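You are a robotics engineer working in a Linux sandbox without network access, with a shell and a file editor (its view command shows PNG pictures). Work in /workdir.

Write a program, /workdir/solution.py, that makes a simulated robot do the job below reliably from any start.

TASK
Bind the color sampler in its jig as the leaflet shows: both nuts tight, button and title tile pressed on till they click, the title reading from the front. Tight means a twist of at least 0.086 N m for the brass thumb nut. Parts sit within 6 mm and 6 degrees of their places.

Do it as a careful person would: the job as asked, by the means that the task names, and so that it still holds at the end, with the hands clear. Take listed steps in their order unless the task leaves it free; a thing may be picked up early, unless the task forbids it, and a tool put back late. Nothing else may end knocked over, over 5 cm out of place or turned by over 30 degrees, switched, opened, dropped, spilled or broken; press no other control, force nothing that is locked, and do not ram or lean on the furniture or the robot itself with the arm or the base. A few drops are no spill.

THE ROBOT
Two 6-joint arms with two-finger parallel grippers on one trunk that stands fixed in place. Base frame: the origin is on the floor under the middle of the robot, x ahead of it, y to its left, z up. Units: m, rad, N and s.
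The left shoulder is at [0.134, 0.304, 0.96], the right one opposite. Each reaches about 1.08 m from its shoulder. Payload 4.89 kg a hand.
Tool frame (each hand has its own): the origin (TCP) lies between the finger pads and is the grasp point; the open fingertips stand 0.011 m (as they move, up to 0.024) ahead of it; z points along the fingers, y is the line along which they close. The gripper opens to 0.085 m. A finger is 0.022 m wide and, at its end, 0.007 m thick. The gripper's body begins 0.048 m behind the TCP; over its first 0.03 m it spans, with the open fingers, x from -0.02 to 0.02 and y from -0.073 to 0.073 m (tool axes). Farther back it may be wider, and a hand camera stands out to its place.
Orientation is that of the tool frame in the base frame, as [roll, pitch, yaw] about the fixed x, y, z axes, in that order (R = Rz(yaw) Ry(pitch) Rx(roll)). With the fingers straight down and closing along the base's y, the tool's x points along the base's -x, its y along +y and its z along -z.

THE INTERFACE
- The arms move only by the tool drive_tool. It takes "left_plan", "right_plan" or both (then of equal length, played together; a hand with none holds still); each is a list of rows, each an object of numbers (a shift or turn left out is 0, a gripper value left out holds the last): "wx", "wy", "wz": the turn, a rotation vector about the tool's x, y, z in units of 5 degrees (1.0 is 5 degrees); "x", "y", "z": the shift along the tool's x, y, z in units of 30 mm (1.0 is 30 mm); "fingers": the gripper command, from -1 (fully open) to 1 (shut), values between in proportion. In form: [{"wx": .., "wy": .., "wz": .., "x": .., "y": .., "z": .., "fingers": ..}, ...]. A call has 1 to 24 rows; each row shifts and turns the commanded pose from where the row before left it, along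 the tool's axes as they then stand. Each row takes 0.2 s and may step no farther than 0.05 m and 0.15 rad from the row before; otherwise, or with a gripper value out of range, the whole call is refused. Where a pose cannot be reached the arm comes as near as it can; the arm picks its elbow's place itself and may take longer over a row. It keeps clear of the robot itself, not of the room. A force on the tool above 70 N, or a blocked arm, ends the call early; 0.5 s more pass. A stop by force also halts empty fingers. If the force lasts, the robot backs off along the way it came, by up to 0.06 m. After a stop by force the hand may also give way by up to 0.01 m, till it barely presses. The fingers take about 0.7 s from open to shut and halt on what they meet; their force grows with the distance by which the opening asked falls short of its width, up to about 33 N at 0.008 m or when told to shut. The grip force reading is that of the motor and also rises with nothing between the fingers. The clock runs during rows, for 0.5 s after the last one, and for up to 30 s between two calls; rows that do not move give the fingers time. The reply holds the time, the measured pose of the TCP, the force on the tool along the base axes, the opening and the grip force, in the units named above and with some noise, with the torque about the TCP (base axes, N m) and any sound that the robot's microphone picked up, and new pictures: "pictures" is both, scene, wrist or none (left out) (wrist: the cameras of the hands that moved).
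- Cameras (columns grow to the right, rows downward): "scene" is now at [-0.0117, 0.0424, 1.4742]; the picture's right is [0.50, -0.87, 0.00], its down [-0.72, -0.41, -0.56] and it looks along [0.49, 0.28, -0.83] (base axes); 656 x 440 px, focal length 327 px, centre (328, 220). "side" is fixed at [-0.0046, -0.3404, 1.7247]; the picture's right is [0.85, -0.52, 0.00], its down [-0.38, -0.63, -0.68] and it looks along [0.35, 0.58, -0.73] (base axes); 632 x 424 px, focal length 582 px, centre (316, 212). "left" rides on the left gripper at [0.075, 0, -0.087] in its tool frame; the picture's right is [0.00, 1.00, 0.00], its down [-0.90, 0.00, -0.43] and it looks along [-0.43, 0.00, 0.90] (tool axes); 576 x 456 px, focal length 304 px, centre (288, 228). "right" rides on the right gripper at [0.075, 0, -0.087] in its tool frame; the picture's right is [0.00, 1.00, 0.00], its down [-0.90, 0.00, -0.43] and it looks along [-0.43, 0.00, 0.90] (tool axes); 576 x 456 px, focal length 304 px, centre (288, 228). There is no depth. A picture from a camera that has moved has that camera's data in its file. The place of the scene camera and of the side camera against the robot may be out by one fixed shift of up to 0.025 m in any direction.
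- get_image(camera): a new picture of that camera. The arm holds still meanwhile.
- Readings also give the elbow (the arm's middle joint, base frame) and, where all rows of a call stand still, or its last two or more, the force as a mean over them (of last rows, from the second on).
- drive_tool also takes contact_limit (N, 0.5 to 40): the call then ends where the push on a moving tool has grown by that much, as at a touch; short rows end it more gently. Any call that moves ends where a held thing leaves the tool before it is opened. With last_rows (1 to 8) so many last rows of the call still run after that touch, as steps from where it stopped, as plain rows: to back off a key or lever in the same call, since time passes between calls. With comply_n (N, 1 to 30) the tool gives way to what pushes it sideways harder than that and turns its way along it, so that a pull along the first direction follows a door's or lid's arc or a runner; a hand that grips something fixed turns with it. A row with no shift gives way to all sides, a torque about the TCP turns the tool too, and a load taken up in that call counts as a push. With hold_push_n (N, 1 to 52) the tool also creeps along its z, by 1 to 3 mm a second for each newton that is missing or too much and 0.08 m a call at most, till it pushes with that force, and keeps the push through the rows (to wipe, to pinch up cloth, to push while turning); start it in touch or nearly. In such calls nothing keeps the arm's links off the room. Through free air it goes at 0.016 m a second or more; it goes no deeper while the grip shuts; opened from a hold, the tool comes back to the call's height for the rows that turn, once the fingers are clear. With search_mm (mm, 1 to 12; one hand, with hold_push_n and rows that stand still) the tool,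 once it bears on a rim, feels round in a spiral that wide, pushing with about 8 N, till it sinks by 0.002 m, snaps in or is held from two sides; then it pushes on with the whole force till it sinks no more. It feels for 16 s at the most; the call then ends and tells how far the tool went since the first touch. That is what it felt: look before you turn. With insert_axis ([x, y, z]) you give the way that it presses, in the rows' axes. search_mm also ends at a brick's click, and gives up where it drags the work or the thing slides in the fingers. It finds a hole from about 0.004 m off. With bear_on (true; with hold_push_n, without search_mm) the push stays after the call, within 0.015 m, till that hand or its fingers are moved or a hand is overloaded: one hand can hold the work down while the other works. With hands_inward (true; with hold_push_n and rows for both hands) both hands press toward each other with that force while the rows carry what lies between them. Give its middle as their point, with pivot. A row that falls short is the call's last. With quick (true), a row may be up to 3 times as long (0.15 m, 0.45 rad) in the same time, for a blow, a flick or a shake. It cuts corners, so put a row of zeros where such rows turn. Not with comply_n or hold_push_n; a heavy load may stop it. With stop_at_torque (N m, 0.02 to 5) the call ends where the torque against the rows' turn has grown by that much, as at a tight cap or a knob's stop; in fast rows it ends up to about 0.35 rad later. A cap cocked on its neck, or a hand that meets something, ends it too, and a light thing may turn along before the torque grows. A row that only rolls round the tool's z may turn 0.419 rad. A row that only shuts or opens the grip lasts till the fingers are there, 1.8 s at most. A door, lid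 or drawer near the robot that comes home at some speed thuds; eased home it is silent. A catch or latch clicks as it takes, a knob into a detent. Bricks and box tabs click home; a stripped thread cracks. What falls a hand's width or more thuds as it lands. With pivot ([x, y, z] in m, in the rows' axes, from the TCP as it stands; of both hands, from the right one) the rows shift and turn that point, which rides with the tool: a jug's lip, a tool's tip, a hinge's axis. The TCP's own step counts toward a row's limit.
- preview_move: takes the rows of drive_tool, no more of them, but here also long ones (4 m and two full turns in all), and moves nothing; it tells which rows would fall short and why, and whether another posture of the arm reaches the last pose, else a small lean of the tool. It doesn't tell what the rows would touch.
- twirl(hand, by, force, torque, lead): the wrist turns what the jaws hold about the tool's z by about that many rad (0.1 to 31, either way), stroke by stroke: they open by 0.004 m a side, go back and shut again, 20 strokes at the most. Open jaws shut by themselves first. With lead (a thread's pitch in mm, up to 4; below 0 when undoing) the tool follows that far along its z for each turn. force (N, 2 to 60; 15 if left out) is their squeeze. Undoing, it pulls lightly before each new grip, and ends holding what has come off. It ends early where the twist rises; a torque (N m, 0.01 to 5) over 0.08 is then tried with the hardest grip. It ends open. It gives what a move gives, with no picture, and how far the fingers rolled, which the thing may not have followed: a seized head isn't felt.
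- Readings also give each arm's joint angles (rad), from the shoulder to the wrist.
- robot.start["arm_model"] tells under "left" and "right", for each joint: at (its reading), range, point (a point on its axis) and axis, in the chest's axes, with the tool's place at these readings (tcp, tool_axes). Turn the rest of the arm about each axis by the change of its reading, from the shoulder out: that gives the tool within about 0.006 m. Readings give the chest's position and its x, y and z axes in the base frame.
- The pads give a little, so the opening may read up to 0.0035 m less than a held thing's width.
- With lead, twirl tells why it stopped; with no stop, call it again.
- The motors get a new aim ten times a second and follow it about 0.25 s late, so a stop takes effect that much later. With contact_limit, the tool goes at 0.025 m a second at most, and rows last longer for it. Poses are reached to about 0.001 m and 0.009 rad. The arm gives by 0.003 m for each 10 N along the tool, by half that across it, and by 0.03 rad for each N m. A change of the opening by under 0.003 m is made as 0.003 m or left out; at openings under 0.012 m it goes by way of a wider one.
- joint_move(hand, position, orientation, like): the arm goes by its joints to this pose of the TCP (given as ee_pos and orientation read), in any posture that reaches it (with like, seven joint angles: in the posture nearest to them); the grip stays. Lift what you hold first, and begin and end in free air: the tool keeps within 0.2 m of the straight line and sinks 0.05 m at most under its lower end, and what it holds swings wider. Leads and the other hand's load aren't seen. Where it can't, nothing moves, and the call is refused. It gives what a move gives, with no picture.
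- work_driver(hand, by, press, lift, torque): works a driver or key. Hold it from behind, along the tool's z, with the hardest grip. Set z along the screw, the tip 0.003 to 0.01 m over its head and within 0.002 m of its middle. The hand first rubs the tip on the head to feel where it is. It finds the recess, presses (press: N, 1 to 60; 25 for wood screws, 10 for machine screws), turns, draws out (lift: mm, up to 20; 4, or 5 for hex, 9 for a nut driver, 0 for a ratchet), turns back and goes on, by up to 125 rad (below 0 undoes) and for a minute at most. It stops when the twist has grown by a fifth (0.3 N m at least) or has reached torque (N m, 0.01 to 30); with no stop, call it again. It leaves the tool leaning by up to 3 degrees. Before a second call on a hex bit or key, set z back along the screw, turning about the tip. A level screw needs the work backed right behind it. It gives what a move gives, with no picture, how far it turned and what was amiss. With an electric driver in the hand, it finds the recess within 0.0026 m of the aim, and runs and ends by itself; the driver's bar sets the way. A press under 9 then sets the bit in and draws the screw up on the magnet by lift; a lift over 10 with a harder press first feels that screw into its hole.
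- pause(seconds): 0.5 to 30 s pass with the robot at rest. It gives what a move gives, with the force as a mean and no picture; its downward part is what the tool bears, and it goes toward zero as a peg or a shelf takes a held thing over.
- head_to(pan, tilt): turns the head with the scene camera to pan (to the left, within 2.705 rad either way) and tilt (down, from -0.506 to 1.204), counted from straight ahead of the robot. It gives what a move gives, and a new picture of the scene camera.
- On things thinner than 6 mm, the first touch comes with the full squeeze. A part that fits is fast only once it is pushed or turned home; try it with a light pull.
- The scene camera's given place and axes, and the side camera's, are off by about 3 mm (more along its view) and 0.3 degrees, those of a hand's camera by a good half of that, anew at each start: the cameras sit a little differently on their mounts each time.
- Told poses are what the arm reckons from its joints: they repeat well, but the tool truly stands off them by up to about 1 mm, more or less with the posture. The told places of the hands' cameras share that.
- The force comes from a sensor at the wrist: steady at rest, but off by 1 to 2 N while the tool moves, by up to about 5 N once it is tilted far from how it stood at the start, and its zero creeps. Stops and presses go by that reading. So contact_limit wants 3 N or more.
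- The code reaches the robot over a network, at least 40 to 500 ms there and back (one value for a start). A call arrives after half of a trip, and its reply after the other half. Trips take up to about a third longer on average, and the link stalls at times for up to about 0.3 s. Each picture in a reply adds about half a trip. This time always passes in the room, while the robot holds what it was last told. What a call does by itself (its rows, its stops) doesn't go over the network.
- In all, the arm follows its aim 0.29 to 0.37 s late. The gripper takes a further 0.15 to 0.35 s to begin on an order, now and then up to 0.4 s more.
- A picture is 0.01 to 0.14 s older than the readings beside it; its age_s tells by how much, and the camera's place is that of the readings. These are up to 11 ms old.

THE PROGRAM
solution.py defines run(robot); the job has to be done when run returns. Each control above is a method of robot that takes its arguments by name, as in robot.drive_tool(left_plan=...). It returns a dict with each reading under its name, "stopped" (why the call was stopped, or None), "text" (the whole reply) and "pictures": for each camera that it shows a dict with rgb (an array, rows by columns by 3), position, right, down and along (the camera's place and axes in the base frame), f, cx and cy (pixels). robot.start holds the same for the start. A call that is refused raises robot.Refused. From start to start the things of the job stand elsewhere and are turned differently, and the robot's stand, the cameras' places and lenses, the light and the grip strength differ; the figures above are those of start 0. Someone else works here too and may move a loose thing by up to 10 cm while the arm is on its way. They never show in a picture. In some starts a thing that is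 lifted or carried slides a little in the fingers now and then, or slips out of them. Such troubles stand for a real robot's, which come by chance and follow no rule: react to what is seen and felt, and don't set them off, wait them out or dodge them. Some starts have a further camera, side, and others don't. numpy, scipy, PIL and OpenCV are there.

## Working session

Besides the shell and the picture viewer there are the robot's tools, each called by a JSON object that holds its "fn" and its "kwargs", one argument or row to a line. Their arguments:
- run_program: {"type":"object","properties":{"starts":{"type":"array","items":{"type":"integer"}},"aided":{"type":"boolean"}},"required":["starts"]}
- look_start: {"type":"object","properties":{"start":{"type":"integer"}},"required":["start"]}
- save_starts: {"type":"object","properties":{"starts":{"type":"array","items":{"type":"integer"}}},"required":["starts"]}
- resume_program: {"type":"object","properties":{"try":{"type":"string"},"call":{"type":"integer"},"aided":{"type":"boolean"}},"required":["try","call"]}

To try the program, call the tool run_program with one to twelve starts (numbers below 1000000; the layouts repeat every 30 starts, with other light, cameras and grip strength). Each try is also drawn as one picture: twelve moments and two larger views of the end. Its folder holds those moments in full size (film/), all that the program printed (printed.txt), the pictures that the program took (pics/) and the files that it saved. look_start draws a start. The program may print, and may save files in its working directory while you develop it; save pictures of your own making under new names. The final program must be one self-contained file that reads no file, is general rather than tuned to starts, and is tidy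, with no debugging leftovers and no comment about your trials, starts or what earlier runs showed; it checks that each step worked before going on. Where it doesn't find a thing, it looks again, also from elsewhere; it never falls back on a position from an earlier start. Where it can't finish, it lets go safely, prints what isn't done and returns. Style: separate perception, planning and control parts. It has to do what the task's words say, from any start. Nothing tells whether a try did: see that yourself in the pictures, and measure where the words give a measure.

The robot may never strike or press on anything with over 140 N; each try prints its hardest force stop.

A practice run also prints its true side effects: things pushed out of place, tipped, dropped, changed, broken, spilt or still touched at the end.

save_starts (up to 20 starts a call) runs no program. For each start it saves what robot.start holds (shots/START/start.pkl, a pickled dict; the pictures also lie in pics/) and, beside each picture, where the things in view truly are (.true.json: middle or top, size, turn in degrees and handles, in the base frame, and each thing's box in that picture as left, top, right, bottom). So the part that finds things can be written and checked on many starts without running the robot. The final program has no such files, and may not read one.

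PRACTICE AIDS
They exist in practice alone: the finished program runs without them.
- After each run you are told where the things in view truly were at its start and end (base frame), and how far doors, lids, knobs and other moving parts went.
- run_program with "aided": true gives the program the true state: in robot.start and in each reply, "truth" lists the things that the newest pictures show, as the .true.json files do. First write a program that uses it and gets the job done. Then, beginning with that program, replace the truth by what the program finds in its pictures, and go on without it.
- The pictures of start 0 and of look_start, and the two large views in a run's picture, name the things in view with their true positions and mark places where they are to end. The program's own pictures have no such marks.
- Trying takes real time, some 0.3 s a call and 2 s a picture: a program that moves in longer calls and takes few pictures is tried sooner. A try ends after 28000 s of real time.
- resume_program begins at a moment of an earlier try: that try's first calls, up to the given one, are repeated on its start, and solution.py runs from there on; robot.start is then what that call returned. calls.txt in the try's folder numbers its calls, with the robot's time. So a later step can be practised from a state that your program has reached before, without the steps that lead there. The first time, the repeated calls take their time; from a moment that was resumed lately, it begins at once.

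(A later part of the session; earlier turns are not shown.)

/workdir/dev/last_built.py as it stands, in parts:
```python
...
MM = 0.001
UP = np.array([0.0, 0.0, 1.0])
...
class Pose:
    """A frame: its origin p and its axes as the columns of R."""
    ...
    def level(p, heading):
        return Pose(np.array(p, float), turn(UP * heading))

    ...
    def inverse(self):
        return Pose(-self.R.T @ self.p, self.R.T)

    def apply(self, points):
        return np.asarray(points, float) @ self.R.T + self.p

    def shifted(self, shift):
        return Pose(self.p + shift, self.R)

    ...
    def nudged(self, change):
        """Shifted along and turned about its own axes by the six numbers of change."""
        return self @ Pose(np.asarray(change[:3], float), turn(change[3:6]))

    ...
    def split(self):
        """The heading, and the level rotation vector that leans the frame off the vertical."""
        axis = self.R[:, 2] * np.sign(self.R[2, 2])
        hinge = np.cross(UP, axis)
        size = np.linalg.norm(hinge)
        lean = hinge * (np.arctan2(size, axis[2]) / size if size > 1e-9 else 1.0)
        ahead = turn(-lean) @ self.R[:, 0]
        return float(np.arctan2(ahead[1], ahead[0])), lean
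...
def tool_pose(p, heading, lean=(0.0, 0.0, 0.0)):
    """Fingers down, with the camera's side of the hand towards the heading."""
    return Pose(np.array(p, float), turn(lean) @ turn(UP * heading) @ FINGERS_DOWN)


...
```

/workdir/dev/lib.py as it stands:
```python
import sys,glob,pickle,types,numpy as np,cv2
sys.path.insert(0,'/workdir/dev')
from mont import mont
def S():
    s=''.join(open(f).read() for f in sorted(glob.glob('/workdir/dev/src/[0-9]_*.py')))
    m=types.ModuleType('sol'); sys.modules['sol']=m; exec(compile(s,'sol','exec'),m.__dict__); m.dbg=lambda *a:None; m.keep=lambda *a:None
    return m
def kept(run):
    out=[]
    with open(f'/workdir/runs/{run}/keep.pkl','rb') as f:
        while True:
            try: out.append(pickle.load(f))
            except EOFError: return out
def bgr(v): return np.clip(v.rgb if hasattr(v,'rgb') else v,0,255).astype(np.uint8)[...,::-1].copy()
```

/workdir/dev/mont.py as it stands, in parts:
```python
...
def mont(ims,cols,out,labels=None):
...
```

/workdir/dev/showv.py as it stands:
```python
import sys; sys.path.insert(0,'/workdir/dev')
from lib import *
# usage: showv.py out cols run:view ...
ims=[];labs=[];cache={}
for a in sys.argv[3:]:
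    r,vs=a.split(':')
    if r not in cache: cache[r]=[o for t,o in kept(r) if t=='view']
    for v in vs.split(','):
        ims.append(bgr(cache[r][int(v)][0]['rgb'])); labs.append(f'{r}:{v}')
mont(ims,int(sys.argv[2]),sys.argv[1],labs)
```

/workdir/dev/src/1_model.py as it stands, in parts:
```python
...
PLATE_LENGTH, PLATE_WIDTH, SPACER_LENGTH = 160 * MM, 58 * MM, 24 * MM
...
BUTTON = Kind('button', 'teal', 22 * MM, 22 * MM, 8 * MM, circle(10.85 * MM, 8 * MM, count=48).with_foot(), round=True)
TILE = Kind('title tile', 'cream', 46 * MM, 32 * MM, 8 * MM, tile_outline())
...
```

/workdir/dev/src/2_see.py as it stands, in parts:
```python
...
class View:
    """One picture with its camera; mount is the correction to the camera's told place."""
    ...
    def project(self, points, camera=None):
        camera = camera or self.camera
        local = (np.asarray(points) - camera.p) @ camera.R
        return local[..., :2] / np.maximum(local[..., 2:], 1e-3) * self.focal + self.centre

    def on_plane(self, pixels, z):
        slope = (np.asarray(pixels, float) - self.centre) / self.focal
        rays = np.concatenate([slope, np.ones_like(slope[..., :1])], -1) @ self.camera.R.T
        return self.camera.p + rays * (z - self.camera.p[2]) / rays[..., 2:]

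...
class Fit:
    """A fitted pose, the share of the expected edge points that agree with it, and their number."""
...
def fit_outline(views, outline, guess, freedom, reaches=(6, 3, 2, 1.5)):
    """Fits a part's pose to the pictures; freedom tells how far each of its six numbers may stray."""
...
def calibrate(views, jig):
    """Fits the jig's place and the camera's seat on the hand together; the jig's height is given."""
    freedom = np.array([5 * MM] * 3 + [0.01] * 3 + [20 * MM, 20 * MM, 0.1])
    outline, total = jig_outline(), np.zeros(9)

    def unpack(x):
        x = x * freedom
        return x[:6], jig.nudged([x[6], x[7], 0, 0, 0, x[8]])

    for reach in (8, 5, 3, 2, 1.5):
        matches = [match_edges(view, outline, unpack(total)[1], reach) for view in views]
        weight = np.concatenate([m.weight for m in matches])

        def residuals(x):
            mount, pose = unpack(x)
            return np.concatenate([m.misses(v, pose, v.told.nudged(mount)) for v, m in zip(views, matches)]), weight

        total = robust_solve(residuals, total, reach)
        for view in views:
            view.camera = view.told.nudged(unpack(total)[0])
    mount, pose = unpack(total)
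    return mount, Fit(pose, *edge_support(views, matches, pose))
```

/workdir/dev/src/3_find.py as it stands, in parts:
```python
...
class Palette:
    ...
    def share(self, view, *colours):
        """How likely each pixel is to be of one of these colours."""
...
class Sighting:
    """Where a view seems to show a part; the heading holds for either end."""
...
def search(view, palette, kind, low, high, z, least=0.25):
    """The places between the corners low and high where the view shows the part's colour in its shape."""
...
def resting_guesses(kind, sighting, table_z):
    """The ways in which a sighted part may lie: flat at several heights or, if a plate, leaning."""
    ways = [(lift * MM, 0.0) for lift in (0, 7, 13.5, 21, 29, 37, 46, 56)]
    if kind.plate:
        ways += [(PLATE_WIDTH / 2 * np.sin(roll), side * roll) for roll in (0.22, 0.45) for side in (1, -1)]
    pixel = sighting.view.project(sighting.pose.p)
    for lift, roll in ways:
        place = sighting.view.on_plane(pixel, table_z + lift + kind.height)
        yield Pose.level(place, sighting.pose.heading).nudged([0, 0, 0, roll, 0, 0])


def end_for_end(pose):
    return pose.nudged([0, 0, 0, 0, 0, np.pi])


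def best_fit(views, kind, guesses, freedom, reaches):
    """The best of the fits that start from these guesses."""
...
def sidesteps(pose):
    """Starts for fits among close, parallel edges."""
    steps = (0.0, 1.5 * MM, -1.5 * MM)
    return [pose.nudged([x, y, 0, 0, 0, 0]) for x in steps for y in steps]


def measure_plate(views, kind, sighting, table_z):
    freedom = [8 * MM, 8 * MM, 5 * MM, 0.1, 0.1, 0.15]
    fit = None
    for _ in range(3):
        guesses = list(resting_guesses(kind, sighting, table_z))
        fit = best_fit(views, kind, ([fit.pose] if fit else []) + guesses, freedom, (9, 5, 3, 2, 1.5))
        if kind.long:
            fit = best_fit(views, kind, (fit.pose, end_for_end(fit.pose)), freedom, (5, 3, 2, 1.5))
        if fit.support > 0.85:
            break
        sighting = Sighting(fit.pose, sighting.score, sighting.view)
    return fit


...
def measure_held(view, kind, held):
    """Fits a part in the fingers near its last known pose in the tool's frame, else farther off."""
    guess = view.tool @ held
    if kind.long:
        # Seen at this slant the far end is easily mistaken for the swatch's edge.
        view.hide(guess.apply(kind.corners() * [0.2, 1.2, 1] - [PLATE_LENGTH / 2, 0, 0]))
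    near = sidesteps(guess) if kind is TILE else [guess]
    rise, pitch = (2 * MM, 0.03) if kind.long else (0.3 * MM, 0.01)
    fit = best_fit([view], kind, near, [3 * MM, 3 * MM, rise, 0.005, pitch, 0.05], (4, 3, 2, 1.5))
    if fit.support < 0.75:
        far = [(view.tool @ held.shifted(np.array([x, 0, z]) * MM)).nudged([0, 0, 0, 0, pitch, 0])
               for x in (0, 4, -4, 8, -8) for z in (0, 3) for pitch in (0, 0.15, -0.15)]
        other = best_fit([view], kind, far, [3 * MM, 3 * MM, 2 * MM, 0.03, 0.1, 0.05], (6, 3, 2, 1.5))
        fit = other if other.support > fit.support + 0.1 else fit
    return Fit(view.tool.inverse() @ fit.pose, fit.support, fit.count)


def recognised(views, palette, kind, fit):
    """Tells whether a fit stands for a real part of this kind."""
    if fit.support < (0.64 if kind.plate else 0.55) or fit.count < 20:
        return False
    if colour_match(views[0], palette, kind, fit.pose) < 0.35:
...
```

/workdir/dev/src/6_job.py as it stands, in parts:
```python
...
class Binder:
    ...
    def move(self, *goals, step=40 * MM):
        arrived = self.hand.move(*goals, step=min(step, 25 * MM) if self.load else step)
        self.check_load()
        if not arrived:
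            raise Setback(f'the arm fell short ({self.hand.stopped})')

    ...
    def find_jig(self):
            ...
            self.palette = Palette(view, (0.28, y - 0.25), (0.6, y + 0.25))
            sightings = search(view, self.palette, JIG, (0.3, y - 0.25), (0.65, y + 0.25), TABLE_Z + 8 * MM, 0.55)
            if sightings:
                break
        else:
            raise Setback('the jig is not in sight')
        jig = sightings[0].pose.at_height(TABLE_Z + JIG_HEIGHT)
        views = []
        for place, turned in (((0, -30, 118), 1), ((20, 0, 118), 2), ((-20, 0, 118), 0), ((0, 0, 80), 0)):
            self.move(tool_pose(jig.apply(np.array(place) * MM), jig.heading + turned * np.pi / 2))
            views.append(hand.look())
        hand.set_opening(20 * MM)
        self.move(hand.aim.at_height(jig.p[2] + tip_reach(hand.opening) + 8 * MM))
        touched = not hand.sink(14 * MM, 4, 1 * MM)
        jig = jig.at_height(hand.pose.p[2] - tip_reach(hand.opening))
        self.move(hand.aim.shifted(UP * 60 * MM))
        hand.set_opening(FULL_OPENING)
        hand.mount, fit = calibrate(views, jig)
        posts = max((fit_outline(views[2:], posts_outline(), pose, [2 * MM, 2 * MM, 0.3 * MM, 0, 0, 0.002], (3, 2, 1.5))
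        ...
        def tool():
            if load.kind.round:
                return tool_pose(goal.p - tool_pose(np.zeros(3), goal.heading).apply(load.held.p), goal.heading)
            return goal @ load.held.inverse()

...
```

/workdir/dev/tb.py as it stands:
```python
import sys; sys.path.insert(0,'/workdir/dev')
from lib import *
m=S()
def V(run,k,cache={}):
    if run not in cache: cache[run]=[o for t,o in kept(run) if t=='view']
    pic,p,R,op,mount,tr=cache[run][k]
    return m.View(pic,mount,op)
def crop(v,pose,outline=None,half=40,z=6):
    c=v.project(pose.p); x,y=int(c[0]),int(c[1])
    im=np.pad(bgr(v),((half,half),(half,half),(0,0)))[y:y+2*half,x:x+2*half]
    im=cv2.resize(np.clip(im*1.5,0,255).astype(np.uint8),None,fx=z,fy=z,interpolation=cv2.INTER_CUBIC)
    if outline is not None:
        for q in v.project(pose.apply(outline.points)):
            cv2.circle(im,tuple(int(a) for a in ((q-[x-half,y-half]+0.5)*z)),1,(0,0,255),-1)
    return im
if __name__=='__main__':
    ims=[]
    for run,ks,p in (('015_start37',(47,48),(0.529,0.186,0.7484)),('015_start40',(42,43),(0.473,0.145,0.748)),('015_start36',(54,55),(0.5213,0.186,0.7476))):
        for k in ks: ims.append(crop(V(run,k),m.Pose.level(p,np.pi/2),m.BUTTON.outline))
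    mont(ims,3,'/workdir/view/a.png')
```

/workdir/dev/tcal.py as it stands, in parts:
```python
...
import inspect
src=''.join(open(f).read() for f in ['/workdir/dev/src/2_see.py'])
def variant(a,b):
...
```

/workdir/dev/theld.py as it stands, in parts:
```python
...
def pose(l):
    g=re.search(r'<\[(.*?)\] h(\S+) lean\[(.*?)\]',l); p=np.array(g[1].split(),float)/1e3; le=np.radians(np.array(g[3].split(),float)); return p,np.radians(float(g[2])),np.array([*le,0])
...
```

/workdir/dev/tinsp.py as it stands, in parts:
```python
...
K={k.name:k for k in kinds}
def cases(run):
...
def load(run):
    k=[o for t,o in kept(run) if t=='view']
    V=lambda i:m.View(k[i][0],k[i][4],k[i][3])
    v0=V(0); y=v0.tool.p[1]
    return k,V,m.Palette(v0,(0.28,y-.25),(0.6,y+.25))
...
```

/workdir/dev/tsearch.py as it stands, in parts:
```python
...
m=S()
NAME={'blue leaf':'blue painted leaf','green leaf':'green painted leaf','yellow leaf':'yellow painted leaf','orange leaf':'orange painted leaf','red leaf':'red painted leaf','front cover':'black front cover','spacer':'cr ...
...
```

```bash
cd /workdir && python3 - <<'E'
def sub(f,a,b,n=1):
    s=open(f).read(); assert s.count(a)>=1,(f,a); open(f,'w').write(s.replace(a,b) if n==0 else s.replace(a,b,n))
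sub('dev/src/2_see.py','[5 * MM] * 3 + [0.01] * 3','[1 * MM] * 3 + [0.0007] * 3')
sub('dev/src/6_job.py',"""        for place, turned in (((0, -30, 118), 1), ((20, 0, 118), 2), ((-20, 0, 118), 0), ((0, 0, 80), 0)):
            self.move(tool_pose(jig.apply(np.array(place) * MM), jig.heading + turned * np.pi / 2))
""","""        for *place, quarters in ((0, -30, 118, 1), (20, 0, 118, 2), (-40, 0, 118, 0), (68, 0, 85, 0), (0, 0, 80, 0)):
            self.move(tool_pose(jig.apply(np.array(place) * MM), jig.heading + quarters * np.pi / 2))
""")
E
cat > /tmp/t.py <<'E'
import sys; sys.path.insert(0,'/workdir/dev')
from tinsp import *
run='018_start77'; k,V,pal=load(run); jig,cs=cases(run)
for n,p,v,sup in cs:
    if v in (24,26,28):
        kind=K[n]; views=[V(v-1),V(v)]; print(n,p,v,sup,views[0].tool,views[1].tool)
        s=m.search(views[0],pal,kind,p-.035,p+.035,jig[2]-.012+.0165,0.15); print(s[0].pose,s[0].score)
        for g in m.resting_guesses(kind,s[0],jig[2]-.012):
            for gg in (g,m.end_for_end(g)):
                f=m.fit_outline(views,kind.outline,gg,[8e-3,8e-3,5e-3,.1,.1,.15],(9,5,3,2,1.5)); print('  ',gg,'->',f.pose,round(f.support,2))
        break
E
python3 /tmp/t.py; python3 dev/showv.py view/a.png 2 018_start77:23,24
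```

```text
green leaf [ 0.3243 -0.0007  0.7557] 24 0.9721254355400697 <[337.86  -0.53 837.08] h102.15 lean[-0.27 -0.12]> <[377.29   7.8  836.56] h102.16 lean[-0.25 -0.12]>
<[329.3   -4.7  756.54] h90.00 lean[0. 0.]> 0.8855191469192505
   <[329.79 -11.06 743.04] h90.00 lean[0. 0.]> -> <[327.49 -12.07 738.21] h89.86 lean[0.99 6.76]> 0.55
   <[329.79 -11.06 743.04] h-90.00 lean[0. 0.]> -> <[327.53 -12.11 738.44] h-90.08 lean[0.76 6.47]> 0.54
   <[329.54  -7.76 750.04] h90.00 lean[0. 0.]> -> <[327.82 -11.44 740.09] h90.35 lean[-0.98  4.44]> 0.47
   <[329.54  -7.76 750.04] h-90.00 lean[0. 0.]> -> <[327.87 -12.12 739.98] h-89.71 lean[-0.92  5.39]> 0.51
   <[329.3   -4.7  756.54] h90.00 lean[0. 0.]> -> <[329.52  -5.23 748.31] h90.91 lean[-1.79 -2.76]> 0.33
   <[329.3   -4.7  756.54] h-90.00 lean[0. 0.]> -> <[329.29  -0.32 750.83] h-89.20 lean[-3.28 -4.59]> 0.32
   <[329.03  -1.17 764.04] h90.00 lean[0. 0.]> -> <[329.87  -0.53 757.18] h90.49 lean[-2.72 -0.71]> 0.47
   <[329.03  -1.17 764.04] h-90.00 lean[0. 0.]> -> <[330.    -0.54 757.85] h-89.62 lean[-2.53  0.05]> 0.51
   <[328.74   2.6  772.04] h90.00 lean[0. 0.]> -> <[330.54  -0.55 760.68] h90.25 lean[-2.61  6.16]> 0.44
   <[328.74   2.6  772.04] h-90.00 lean[0. 0.]> -> <[330.29  -0.69 761.95] h-89.84 lean[-0.88 -2.4 ]> 0.44
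   <[328.45   6.37 780.04] h90.00 lean[0. 0.]> -> <[329.08   6.12 784.24] h88.84 lean[ 3.88 12.58]> 0.3
   <[328.45   6.37 780.04] h-90.00 lean[0. 0.]> -> <[330.09   4.96 786.29] h-91.86 lean[ 6.07 12.91]> 0.34
   <[328.12  10.61 789.04] h90.00 lean[0. 0.]> -> <[328.82   9.53 788.55] h89.28 lean[ 1.77 -0.01]> 0.26
   <[328.12  10.61 789.04] h-90.00 lean[0. 0.]> -> <[328.57   9.26 789.74] h-89.96 lean[ 0.12 -3.23]> 0.24
   <[327.76  15.33 799.04] h90.00 lean[0. 0.]> -> <[326.61  15.49 800.08] h89.12 lean[ 1.24 -4.65]> 0.19
   <[327.76  15.33 799.04] h-90.00 lean[0. 0.]> -> <[326.06  15.94 799.21] h-90.69 lean[ 0.63 -4.75]> 0.25
   <[329.56  -8.08 749.37] h90.00 lean[ 0.   12.61]> -> <[327.61 -11.95 738.62] h89.96 lean[0.56 6.75]> 0.48
   <[329.56  -8.08 749.37] h-90.00 lean[ 0.   12.61]> -> <[327.73 -12.31 739.28] h-89.90 lean[-0.2  6.2]> 0.49
   <[329.56  -8.08 749.37] h90.00 lean[ -0.   -12.61]> -> <[327.09 -10.62 751.31] h90.73 lean[  3.8  -23.47]> 0.21
   <[329.56  -8.08 749.37] h-90.00 lean[ -0.   -12.61]> -> <[326.41 -10.25 748.4 ] h-88.73 lean[  2.52 -23.07]> 0.26
   <[329.33  -5.12 755.65] h90.00 lean[ 0.   25.78]> -> <[331.1   -4.63 751.37] h89.58 lean[ 0.53 31.21]> 0.4
   <[329.33  -5.12 755.65] h-90.00 lean[ 0.   25.78]> -> <[331.13  -4.44 752.85] h-90.51 lean[ 0.37 32.03]> 0.41
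   <[329.33  -5.12 755.65] h90.00 lean[ -0.   -25.78]> -> <[330.21  -3.93 763.05] h89.62 lean[  4.86 -26.95]> 0.4
   <[329.33  -5.12 755.65] h-90.00 lean[ -0.   -25.78]> -> <[327.58  -3.54 758.57] h-87.83 lean[  2.73 -29.32]> 0.31
```

View /workdir/view/a.png

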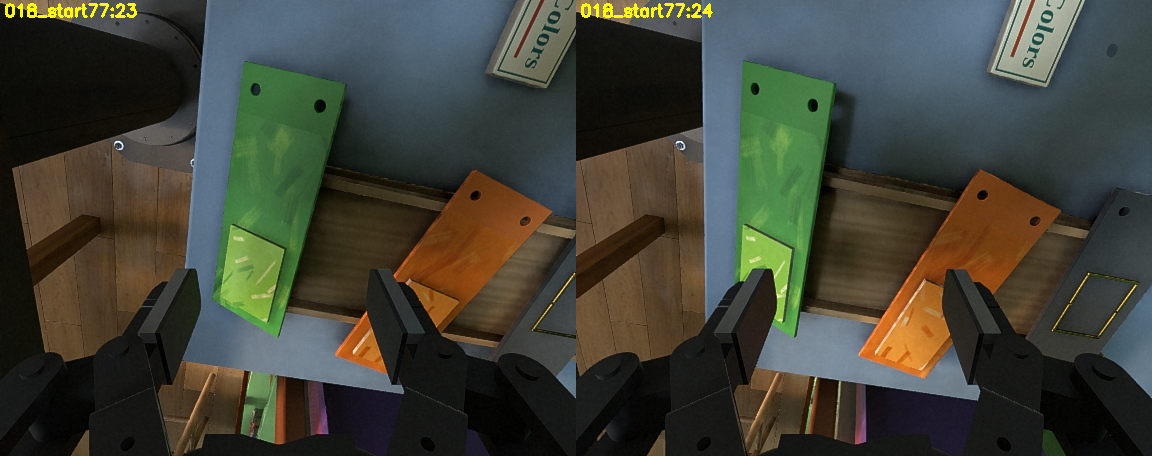

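```bash
cd /workdir && python3 - <<'E'
def sub(f,a,b,n=1):
    s=open(f).read(); assert s.count(a)>=1,(f,a); open(f,'w').write(s.replace(a,b) if n==0 else s.replace(a,b,n))
f='dev/src/3_find.py'
sub(f,"""    ways = [(lift * MM, 0.0) for lift in (0, 7, 13.5, 21, 29, 37, 46, 56)]
    if kind.plate:
        ways += [(PLATE_WIDTH / 2 * np.sin(roll), side * roll) for roll in (0.22, 0.45) for side in (1, -1)]
    pixel = sighting.view.project(sighting.pose.p)
    for lift, roll in ways:
        place = sighting.view.on_plane(pixel, table_z + lift + kind.height)
        yield Pose.level(place, sighting.pose.heading).nudged([0, 0, 0, roll, 0, 0])
""","""    ways = [(lift * MM, 0.0, 0.0) for lift in (0, 7, 13.5, 21, 29, 37, 46, 56)]
    if kind.plate:
        ways += [(PLATE_WIDTH / 2 * np.sin(roll), side * roll, 0.0) for roll in (0.22, 0.45) for side in (1, -1)]
    if kind.long:
        ways += [(lift * MM, 0.0, side * 0.2) for lift in (17, 38) for side in (1, -1)]
    pixel = sighting.view.project(sighting.pose.p)
    for lift, roll, pitch in ways:
        place = sighting.view.on_plane(pixel, table_z + lift + kind.height)
        yield Pose.level(place, sighting.pose.heading).nudged([0, 0, 0, roll, pitch, 0])
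""")
sub(f,"""    fit = None
    for _ in range(3):
        guesses = list(resting_guesses(kind, sighting, table_z))
        fit = best_fit(views, kind, ([fit.pose] if fit else []) + guesses, freedom, (9, 5, 3, 2, 1.5))
""","""    fit = None
    for x, y in np.array([(0, 0), (4, 4), (-4, -4), (4, -4), (-4, 4)]) * MM:
        guesses = [pose.nudged([x, y, 0, 0, 0, 0]) for pose in resting_guesses(kind, sighting, table_z)]
        fit = best_fit(views, kind, ([fit.pose] if fit else []) + guesses, freedom, (9, 5, 3, 2, 1.5))
""")
sub(f,"""        if fit.support > 0.85:
            break
        sighting = Sighting(fit.pose, sighting.score, sighting.view)
""","""        if fit.support > 0.85:
            break
""")
sub(f,"""    near = sidesteps(guess) if kind is TILE else [guess]
    rise, pitch = (2 * MM, 0.03) if kind.long else (0.3 * MM, 0.01)
    fit = best_fit([view], kind, near, [3 * MM, 3 * MM, rise, 0.005, pitch, 0.05], (4, 3, 2, 1.5))
    if fit.support < 0.75:
        far = [(view.tool @ held.shifted(np.array([x, 0, z]) * MM)).nudged([0, 0, 0, 0, pitch, 0])
               for x in (0, 4, -4, 8, -8) for z in (0, 3) for pitch in (0, 0.15, -0.15)]
        other = best_fit([view], kind, far, [3 * MM, 3 * MM, 2 * MM, 0.03, 0.1, 0.05], (6, 3, 2, 1.5))
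        fit = other if other.support > fit.support + 0.1 else fit
    return Fit(view.tool.inverse() @ fit.pose, fit.support, fit.count)
""","""    near = sidesteps(guess) if kind is TILE else [guess]
    rise, pitch = (2 * MM, 0.03) if kind.long else (0.3 * MM, 0.01)
    fit = best_fit([view], kind, near, [3 * MM, 3 * MM, rise, 0.005, pitch, 0.05], (4, 3, 2, 1.5))
    if kind.plate and fit.support < 0.75:
        far = [(view.tool @ held.shifted(np.array([x, 0, z]) * MM)).nudged([0, 0, 0, 0, pitch, 0])
               for x in (0, 4, -4, 8, -8) for z in (0, 3) for pitch in (0, 0.15, -0.15)]
        other = best_fit([view], kind, far, [3 * MM, 3 * MM, 2 * MM, 0.03, 0.1, 0.05], (6, 3, 2, 1.5))
        fit = other if other.support > fit.support + 0.1 else fit
    if not kind.plate and (fit.support < 0.55 or np.linalg.norm(fit.pose.p - guess.p) > 1.2 * MM):
        # One view cannot tell a small part's slide across the fingers from the likelier one along them.
        slid = [view.tool @ held.shifted(UP * z * MM) for z in (2, 4, 6, -2, -4)]
        other = best_fit([view], kind, slid, [0.1 * MM, 3 * MM, 2 * MM, 0.005, 0.01, 0.05], (4, 3, 2, 1.5))
        fit = other if other.support > fit.support - 0.1 else fit
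    return Fit(view.tool.inverse() @ fit.pose, fit.support, fit.count)
""")
s=open('dev/tinsp.py').read()
s=s.replace("""    V=lambda i:m.View(k[i][0],k[i][4],k[i][3])
""","""    mount=k[-1][4]
    if run<'019':
        mount,_=m.calibrate([m.View(k[i][0],np.zeros(6),k[i][3]) for i in (1,2,3,4)],m.Pose.level(cases(run)[0],np.pi/2))
    V=lambda i:m.View(k[i][0],mount,k[i][3])
""")
open('dev/tinsp.py','w').write(s)
E
(python3 dev/tinsp.py all 018_start83 018_start74 018_start77 018_start66 > /tmp/a.txt &  python3 dev/tinsp.py button,nut,tile,cover 018_start6{0,1,5,7} 018_start70 018_start76 018_start78 018_start79 015_start37 015_start40 > /tmp/b.txt; wait); cat /tmp/a.txt /tmp/b.txt | sed -E 's/ lean\[ ?-?0\. +-?0\.\]//; s/  +/ /g' | grep  'LOW\|False\|sup 0.7[0-3]' | cut -c1-150; cat /tmp/a.txt /tmp/b.txt | wc -l
```

```text
start83 106 button LOW <[524.48 172.69 747.8 ] h90.00> sup 0.70 (was 0.79) True [ 0. -1.] 0 0.6s
start83 119 button LOW <[490.44 252.47 786.78] h90.00> sup 0.45 (was 0.62) False [ 1. -5.] 0 0.6s
start83 127 button LOW <[489.37 251.99 785.36] h90.00> sup 0.43 (was 0.42) False [-1. -5.] 0 0.6s
start83 129 button LOW <[489.98 252.45 785.75] h90.00> sup 0.47 (was 0.46) False [-0. -5.] 0 0.7s
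start74 218 front cover LOW <[489.43 315.18 787.22] h89.70 lean[ 1.32 -0.28]> sup 0.69 (was 0.47) True [-1. 0.] 1 3.2s
start74 220 front cover <[489.75 315.16 786.92] h89.66 lean[1.33 0.19]> sup 0.73 (was 0.44) True [-0. 0.] 1 3.1s
start74 222 front cover <[489.4 315.11 786.83] h89.68 lean[ 1.24 -0.34]> sup 0.72 (was 0.72) True [-1. 0.] 1 3.1s
start77 33 green leaf <[320.36 -1.49 749.45] h-90.61 lean[ 1.04 -16.53]> sup 0.73 (was 0.96) True [2. 1.] 24 2.8s
start66 126 button LOW <[520.98 187.38 747.22] h90.00> sup 0.67 (was 0.80) True [-1. 0.] 0 0.7s
start61 85 front cover <[544.8 30.56 756.6 ] h89.94 lean[0.05 0.06]> sup 0.72 (was 0.72) True [-0. 1.] 0 3.2s
start37 70 button LOW <[529.15 185.51 748.44] h90.00> sup 0.66 (was 0.53) True [ 0. -0.] 0 0.7s
start40 49 button <[472.54 144.84 747.59] h90.00> sup 0.73 (was 0.50) True [-0. -0.] 0 0.7s
130
```

```bash
cd /workdir && cat > /tmp/t.py <<'E'
import sys; sys.path.insert(0,'/workdir/dev')
from tinsp import *
from tb import crop
ims=[]
run='018_start77'; k,V,pal=load(run); jig,cs=cases(run)
for n,p,v,sup in cs:
    if v==33:
        kind=K[n]; views=[V(v-1),V(v)]; print(n,p,v,sup,views[0].tool,views[1].tool)
        s=m.search(views[0],pal,kind,p-.035,p+.035,jig[2]-.012+.0165,0.15); print(s[0].pose,s[0].score)
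        for g in list(m.resting_guesses(kind,s[0],jig[2]-.012))[8:12]:
            for gg in (g,m.end_for_end(g)):
              for R in ((9,5,3,2,1.5),(14,9,9,5,3,2,1.5)):
                f=m.fit_outline(views,kind.outline,gg,[8e-3,8e-3,5e-3,.1,.1,.15],R); print('  ',gg,'->',f.pose,round(f.support,2))
run='018_start83'; k,V,pal=load(run); jig,cs=cases(run)
for v in (118,119,126,127): ims.append(crop(V(v),m.Pose.level((.4895,.256,.7962),0),m.BUTTON.outline))
mont(ims,4,'/workdir/view/a.png')
E
python3 /tmp/t.py
```

```text
green leaf [ 0.3193 -0.0017  0.7537] 33 0.9595015576323987 <[325.69  -0.26 837.29] h90.02 lean[0.16 0.23]> <[366.29  -1.15 836.38] h90.02 lean[0.17 0.22]>
<[324.34  -2.69 756.54] h90.00 lean[0. 0.]> 0.8818361759185791
   <[324.2   -6.04 749.37] h90.00 lean[ 0.   12.61]> -> <[321.55  -8.96 737.76] h89.89 lean[0.21 9.04]> 0.49
   <[324.2   -6.04 749.37] h90.00 lean[ 0.   12.61]> -> <[321.79  -1.26 739.  ] h90.71 lean[-2.54  7.1 ]> 0.52
   <[324.2   -6.04 749.37] h-90.00 lean[ 0.   12.61]> -> <[321.41 -13.11 736.8 ] h-89.92 lean[-0.78 11.81]> 0.54
   <[324.2   -6.04 749.37] h-90.00 lean[ 0.   12.61]> -> <[321.87  -1.23 739.41] h-89.37 lean[-2.85  7.32]> 0.57
   <[324.2   -6.04 749.37] h90.00 lean[ -0.   -12.61]> -> <[322.7   -6.62 755.42] h91.21 lean[  3.45 -23.17]> 0.37
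   <[324.2   -6.04 749.37] h90.00 lean[ -0.   -12.61]> -> <[320.28  -1.52 750.53] h90.52 lean[  2.4  -23.27]> 0.5
   <[324.2   -6.04 749.37] h-90.00 lean[ -0.   -12.61]> -> <[322.57  -4.96 755.76] h-88.29 lean[  2.62 -23.86]> 0.34
   <[324.2   -6.04 749.37] h-90.00 lean[ -0.   -12.61]> -> <[318.46  -1.61 753.65] h-90.84 lean[  1.07 -26.22]> 0.69
   <[324.32  -3.1  755.65] h90.00 lean[ 0.   25.78]> -> <[324.95  -1.64 754.74] h89.76 lean[ 0.75 33.21]> 0.43
   <[324.32  -3.1  755.65] h90.00 lean[ 0.   25.78]> -> <[317.41  -1.66 761.22] h89.95 lean[0.05 3.33]> 0.54
   <[324.32  -3.1  755.65] h-90.00 lean[ 0.   25.78]> -> <[324.62  -2.05 750.38] h-91.86 lean[-2.62 30.55]> 0.38
   <[324.32  -3.1  755.65] h-90.00 lean[ 0.   25.78]> -> <[317.44  -1.78 761.03] h-90.13 lean[1.07 2.57]> 0.47
   <[324.32  -3.1  755.65] h90.00 lean[ -0.   -25.78]> -> <[325.54  -1.79 761.81] h90.17 lean[  3.61 -22.89]> 0.46
   <[324.32  -3.1  755.65] h90.00 lean[ -0.   -25.78]> -> <[322.84  -1.53 757.98] h91.83 lean[  1.75 -24.91]> 0.48
   <[324.32  -3.1  755.65] h-90.00 lean[ -0.   -25.78]> -> <[324.29  -1.64 761.68] h-88.89 lean[  3.79 -23.53]> 0.48
   <[324.32  -3.1  755.65] h-90.00 lean[ -0.   -25.78]> -> <[324.27  -1.63 761.74] h-88.90 lean[  3.83 -23.57]> 0.49
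```

View /workdir/view/a.png

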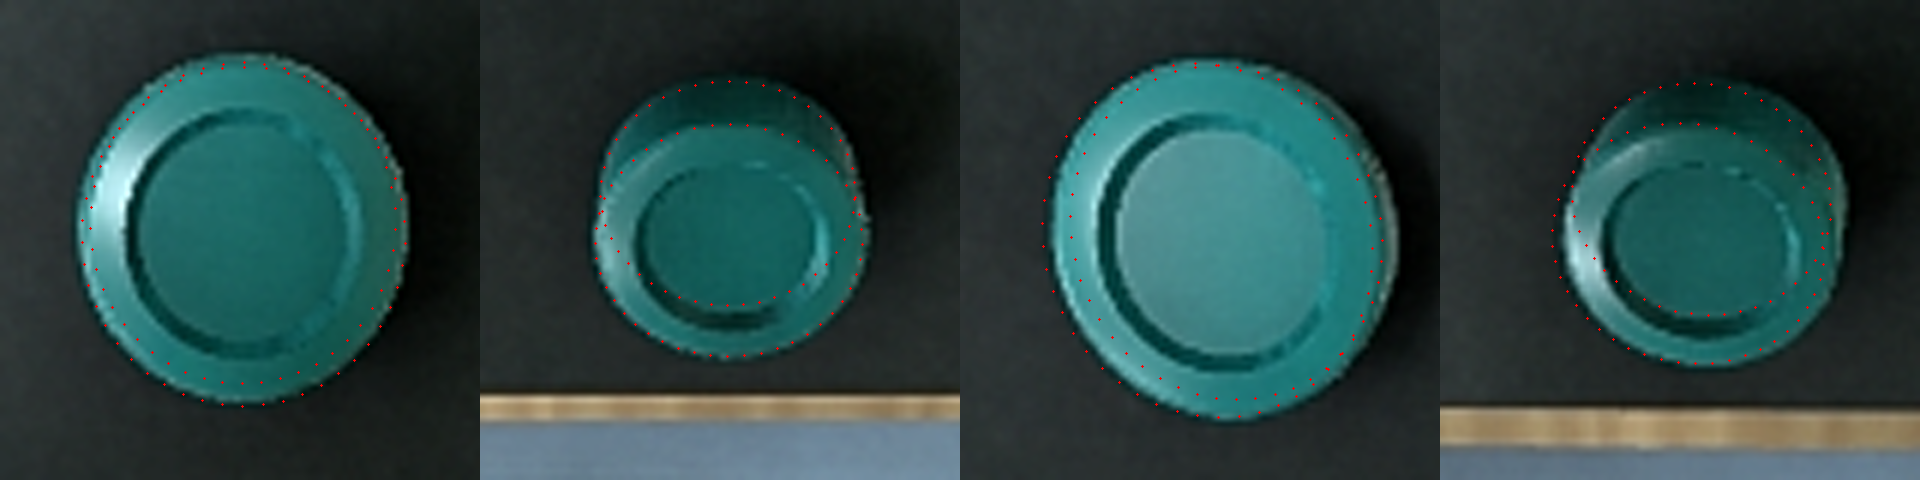

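```bash
cd /workdir && cat > dev/tsil.py <<'E'
import sys,copy; sys.path.insert(0,'/workdir/dev')
from tinsp import *
MM=1e-3
def sil(views,pal,kind,s):
    masks=[]
    for v in views:
        w=copy.copy(v); w.rgb=np.dstack([60*pal.share(v,kind.colour)]*3); masks.append(w)
    tilt=0.3 if kind.plate else 0
    return m.fit_outline(masks,kind.outline,s.pose,[10*MM,10*MM,20*MM,tilt,tilt*kind.long*.3,0.1*(not kind.round)],(24,16,16,10,6,4)).pose
names=sys.argv[1].split(',')
for run in sys.argv[2:]:
    k,V,pal=load(run); jig,cs=cases(run); cnt={}
    for n,p,v,sup in cs:
        if names!=['all'] and not any(a in n for a in names): continue
        cnt[n]=cnt.get(n,0)+1
        if cnt[n]>(2 if n=='spacer' else 9): continue
        kind=K[n]; views=[V(v-1),V(v)]; t0=time.time()
        z=jig[2]-0.012+kind.height+(0.0135 if kind.plate else 0)
        s=m.search(views[0],pal,kind,p-.035,p+.035,z,0.15)
        if not s: continue
        g=sil(views,pal,kind,s[0])
        tr=[t for t in (k[v][5] or []) if t['name']==NAME[n]]
        t=min(tr,key=lambda t:np.linalg.norm(g.p[:2]-t['centre'][:2])) if tr else None
        fr=[8*MM,8*MM,5*MM,.1,.1,.15] if kind.plate else [3*MM,3*MM,1.5*MM,0,0,.15]
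        f=m.best_fit(views,kind,[g,m.end_for_end(g)],fr,(6,3,2,1.5))
        print(run[-2:],v,n,((g.p-p)*1e3).round(1),np.degrees(g.lean).round(),t and t['tilt'],f'sup {f.support:.2f} was {sup:.2f}','WORSE' if f.support<sup-.1 else '',((f.pose.p-p)*1e3).round(1))
E
(python3 dev/tsil.py all 018_start83 018_start74 018_start77  > /tmp/a.txt &  python3 dev/tsil.py all 018_start66 018_start65 018_start70 > /tmp/b.txt; wait); cat /tmp/a.txt /tmp/b.txt | sed -E 's/  +/ /g'
```

```text
83 9 blue leaf [0.2 0.5 0.3] 0.0 0 sup 0.95 was 0.95 [0. 0.2 0. ]
83 17 spacer [0.2 0.2 0.8] 1.0 0 sup 0.98 was 0.99 [0.1 0.1 0.1]
83 25 green leaf [0.8 0. 1.7] 1.0 0 sup 0.93 was 0.93 [0.1 0.1 0. ]
83 32 spacer [0.2 0.3 0.8] 0.0 0 sup 1.00 was 1.00 [0.1 0.1 0. ]
83 39 yellow leaf [0.7 0.3 0.9] 1.0 0 sup 0.98 was 0.99 [0.1 0.2 0. ]
83 54 orange leaf [ 0. -0. 1.] 2.0 0 sup 0.98 was 0.97 [ 0. 0.1 -0.1]
83 68 red leaf [-0.3 0.4 1.6] 2.0 0 sup 0.98 was 0.98 [ 0. 0.1 -0.1]
83 83 front cover [ 0.3 -0.3 -1.1] 1.0 0 sup 0.76 was 0.76 [ 0. 0.1 -0. ]
83 90 nut [ 0.4 -0.3 -1.8] 0.0 0 sup 0.81 was 0.81 [ 0.1 -0. -0.6]
83 97 nut [ 0.2 0.1 -0.3] 0.0 0 sup 0.92 was 0.96 [0.1 0.2 0.2]
83 106 button [0.1 0.5 0.8] 0.0 0 sup 0.90 was 0.79 [ 0.1 0. -1.3]
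83 117 button [0.5 1.6 4.3] 0.0 0 sup 0.81 was 0.57 [1.1 2.1 5. ]
83 119 button [-0.5 5.7 44.7] 0.0 0 sup 0.93 was 0.62 [-0.1 5.8 44.4]
83 127 button [0.4 4.5 6.6] 0.0 0 sup 0.82 was 0.42 [0.7 4.4 5.9]
83 129 button [-0.5 3.4 5.1] 0.0 0 sup 0.79 was 0.46 [-0.2 3.2 4.2]
83 136 button [0. 3.5 6.5] 0.0 0 sup 0.99 was 0.53 [0.3 4.1 7.1]
83 138 button [0. 3.3 5.5] 0.0 0 sup 0.76 was 0.43 [0.4 3.1 4.6]
83 140 button [ -9.3 5.2 -30.6] 0.0 0 sup 0.23 was 0.30 [ -9.3 4.7 -30.4]
83 142 button [-0.6 4.6 5.5] 0.0 0 sup 0.70 was 0.39 [-0.2 5. 5.6]
74 9 blue leaf [0.3 0.4 0.2] 0.0 0 sup 0.93 was 0.88 [ 0.3 0.2 -0.1]
74 17 spacer [-0.4 0.2 0.2] 1.0 0 sup 0.96 was 0.81 [-0.4 0.1 -0.2]
74 41 spacer [-0.4 0.1 -0.2] 1.0 0 sup 0.95 was 0.75 [-0.5 0. -0.2]
74 49 green leaf [ 1. -0.1 1.2] 1.0 0 sup 0.91 was 0.92 [ 0.3 -0.1 -0. ]
74 93 yellow leaf [ 0.9 -0.1 1.4] 3.0 0 sup 0.91 was 0.93 [ 0.3 -0.3 0.1]
74 110 orange leaf [0.4 0.1 1.2] 2.0 0 sup 0.94 was 0.90 [ 0.2 0.4 -0. ]
74 132 red leaf [0.6 0.9 0.2] 20.0 19 sup 0.98 was 0.93 [ 0.2 0.5 -0.1]
74 135 red leaf [-0.2 0.6 2.1] 1.0 0 sup 0.95 was 0.95 [ 0.2 0.3 -0. ]
74 206 front cover [ 0.6 0.2 -1.4] 1.0 0 sup 0.77 was 0.73 [0.2 0.5 0.1]
74 218 front cover [ 0.5 -8.5 -1.1] 1.0 1 sup 0.69 was 0.47 [ 0.3 -9.4 -0.3]
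74 220 front cover [ 3.1 -3. -23.7] 7.0 1 sup 0.32 was 0.44 WORSE [ 2.2 -2.4 -23. ]
74 222 front cover [ 0.6 -8.1 -10.8] 1.0 1 sup 0.48 was 0.72 WORSE [ 0.3 -4.8 -6.1]
74 229 nut [-0.1 -0.4 -1.1] 0.0 0 sup 0.92 was 0.67 [-0.5 0.2 0.2]
74 236 nut [-0.3 -0.3 -3.1] 0.0 0 sup 0.93 was 0.66 [-0.5 -0. -0.3]
74 245 nut [-0.1 -0.2 -0.7] 0.0 0 sup 0.93 was 0.72 [-0.6 0.1 0.1]
74 261 button [-0.4 0.5 0.4] 0.0 0 sup 0.87 was 0.68 [-0.7 0.1 -0.9]
74 270 title tile [-0.6 0.3 2.7] 0.0 0 sup 0.98 was 0.68 [-0.5 0.2 0.2]
77 9 blue leaf [0. 0.4 0.2] 1.0 0 sup 0.96 was 0.97 [-0. 0.1 -0. ]
77 16 spacer [0.1 0.3 0.5] 1.0 0 sup 0.90 was 0.96 [0.1 0.2 0.1]
77 24 green leaf [-0.5 0.4 -0.1] 30.0 28 sup 0.95 was 0.97 [-0. 0.2 -0. ]
77 33 green leaf [-0.4 0.2 -0.1] 25.0 24 sup 0.97 was 0.96 [-0. 0.1 -0.1]
77 41 green leaf [-0.5 0.4 -0.1] 23.0 21 sup 0.96 was 0.97 [-0.1 0.2 -0. ]
77 43 green leaf [-0.3 0.2 -0.1] 23.0 21 sup 0.98 was 0.98 [-0. 0.1 -0.1]
77 52 green leaf [-0.3 0.4 -0.2] 20.0 19 sup 0.97 was 0.96 [-0. 0.2 -0. ]
77 64 green leaf [ 0.2 0.2 -1.4] 19.0 17 sup 0.84 was 0.71 [-2.9 0.1 -3.7]
77 67 green leaf [0.8 0.1 1.2] 1.0 0 sup 0.93 was 0.94 [-0. 0.2 -0. ]
77 75 spacer [0.2 0.3 0.7] 1.0 0 sup 1.00 was 1.00 [0.1 0.1 0. ]
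77 84 yellow leaf [0.5 0.4 1. ] 1.0 0 sup 0.99 was 1.00 [-0.1 0.2 -0. ]
77 101 orange leaf [ 0. -0. 1.2] 2.0 0 sup 0.99 was 0.99 [ 0. 0.1 -0. ]
77 116 red leaf [-0.3 0.5 1.6] 1.0 0 sup 0.95 was 0.94 [-0. 0.1 -0. ]
77 132 front cover [ 0.5 -0.4 -1.5] 1.0 0 sup 0.79 was 0.79 [-0. 0.1 -0.1]
77 139 nut [ 0.1 -0.3 -1.7] 0.0 0 sup 0.91 was 0.90 [ 0. -0. -0.5]
77 146 nut [ 0.2 -0.8 -3. ] 0.0 0 sup 0.89 was 0.91 [ 0.1 -0.3 -1.3]
77 155 button [0.2 0.3 0.7] 0.0 0 sup 0.76 was 0.81 [ 0.1 0.2 -0.1]
77 164 title tile [0.1 0.2 3.3] 0.0 0 sup 0.92 was 0.94 [0.1 0.3 0.4]
66 9 blue leaf [-0. 0.3 0.1] 0.0 0 sup 0.90 was 0.93 [-0.1 -0.1 -0. ]
66 16 spacer [0. 0.1 0.8] 1.0 0 sup 0.94 was 0.95 [ 0. -0. 0.]
66 24 green leaf [-0.9 0.4 -0.5] 29.0 28 sup 0.97 was 0.87 [-0.5 0.2 -0.2]
66 26 green leaf [ 0. -0.2 -0.3] 28.0 28 sup 0.98 was 0.98 [0.1 0.1 0.1]
66 28 green leaf [-0.5 0.3 -0.4] 29.0 28 sup 0.99 was 0.97 [-0.1 0. -0.1]
66 37 green leaf [ 0.5 -0. 2.4] 1.0 178 sup 0.98 was 0.97 [-0.1 0.1 -0. ]
66 46 spacer [0.1 0. 0.4] 1.0 0 sup 0.98 was 0.98 [-0. 0. 0.]
66 54 yellow leaf [0.3 0.2 1.4] 2.0 0 sup 0.96 was 0.96 [-0.1 0.1 -0. ]
66 70 orange leaf [ 0.4 -0.1 1.1] 2.0 0 sup 0.96 was 0.93 [-0.1 -0. -0.1]
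66 86 red leaf [-0.5 0.3 1.7] 2.0 0 sup 0.98 was 0.94 [-0.1 -0.1 0.1]
66 102 front cover [ 0.1 -0.6 -1.3] 1.0 0 sup 0.81 was 0.80 [-0.1 -0.1 0. ]
66 109 nut [ 0.6 -0.7 -2.4] 0.0 0 sup 0.95 was 0.96 [ 0.1 -0.2 -0.7]
66 117 nut [ 0.3 -0.8 -2.8] 0.0 0 sup 0.89 was 0.92 [ 0.1 -0.2 -0.8]
66 126 button [ 0.1 0.2 -0.4] 0.0 0 sup 0.92 was 0.80 [ 0.1 -0.1 -1.7]
66 135 title tile [-0.2 0.1 2.2] 0.0 0 sup 1.00 was 0.97 [ 0. 0. -0.]
65 9 blue leaf [ 0. -0. -0.1] 0.0 0 sup 0.93 was 0.93 [-0. 0.1 -0. ]
65 17 spacer [0.1 0.1 0.9] 0.0 0 sup 0.99 was 0.99 [-0. 0.1 0.1]
65 24 green leaf [0.7 0.1 1.2] 1.0 0 sup 0.89 was 0.90 [-0. 0.1 -0. ]
65 31 spacer [0.1 0.2 0.9] 0.0 0 sup 0.98 was 0.98 [-0. 0.1 0.1]
65 38 yellow leaf [-0.2 0.4 -0. ] 25.0 25 sup 1.00 was 1.00 [-0. 0.1 -0.1]
65 41 yellow leaf [0.4 0.3 1.3] 1.0 0 sup 0.99 was 0.99 [-0. 0.1 -0. ]
65 56 orange leaf [-0.1 0. 1.1] 2.0 0 sup 1.00 was 1.00 [-0. 0.1 0. ]
65 73 red leaf [-0.6 0.3 1.5] 2.0 0 sup 0.85 was 0.85 [-0. 0.1 0. ]
65 89 front cover [ 0.2 -0.3 -1.8] 1.0 0 sup 0.78 was 0.80 [-0. 0.1 0. ]
65 96 nut [ 0.1 -0.3 -1.4] 0.0 0 sup 0.87 was 0.90 [-0. 0.1 0.2]
65 103 nut [ 0.1 -0. 0.3] 0.0 0 sup 0.92 was 0.91 [-0. -0. -0.3]
65 112 button [-0.1 0.1 0.6] 0.0 0 sup 0.89 was 0.75 [-0.1 0.3 1.1]
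65 121 title tile [-0.2 0.2 1.1] 0.0 0 sup 1.00 was 1.00 [-0. -0. -0.4]
70 9 blue leaf [0. 0.2 0.3] 0.0 0 sup 0.97 was 0.96 [ 0. -0.1 -0. ]
70 16 spacer [0.2 0.1 1.2] 1.0 0 sup 0.98 was 0.98 [ 0.1 -0. 0.2]
70 23 green leaf [0.8 0.2 1.1] 2.0 0 sup 0.92 was 0.92 [-0. 0.1 0.1]
70 30 spacer [0.2 0.2 1.5] 1.0 0 sup 0.99 was 0.99 [ 0.1 -0.1 0.1]
70 38 yellow leaf [0.3 0.1 0.3] 1.0 0 sup 1.00 was 1.00 [-0. 0.1 0.1]
70 56 orange leaf [ 0.3 -0.1 1.2] 1.0 0 sup 0.99 was 0.99 [-0. 0. 0.]
70 71 red leaf [-0.4 0.1 1.6] 12.0 12 sup 0.92 was 0.90 [ 0. -0.2 0. ]
70 74 red leaf [-0.5 0. 1.7] 2.0 0 sup 0.98 was 0.97 [ 0. -0.1 0. ]
70 88 front cover [ 0. -0.3 -1.3] 0.0 0 sup 0.75 was 0.80 [-0. -0.2 -0.1]
70 95 nut [ 0.2 -0.1 3.8] 0.0 0 sup 0.93 was 0.90 [0.1 0.1 0.7]
70 102 nut [ 0.3 -0.1 -0.2] 0.0 0 sup 0.93 was 0.90 [ 0.2 -0. 0. ]
70 111 button [0.2 0. 0.9] 0.0 0 sup 0.85 was 0.68 [0.1 0.1 0.5]
70 120 title tile [0. 0.1 2.7] 0.0 0 sup 1.00 was 1.00 [0.1 0. 0.3]
```

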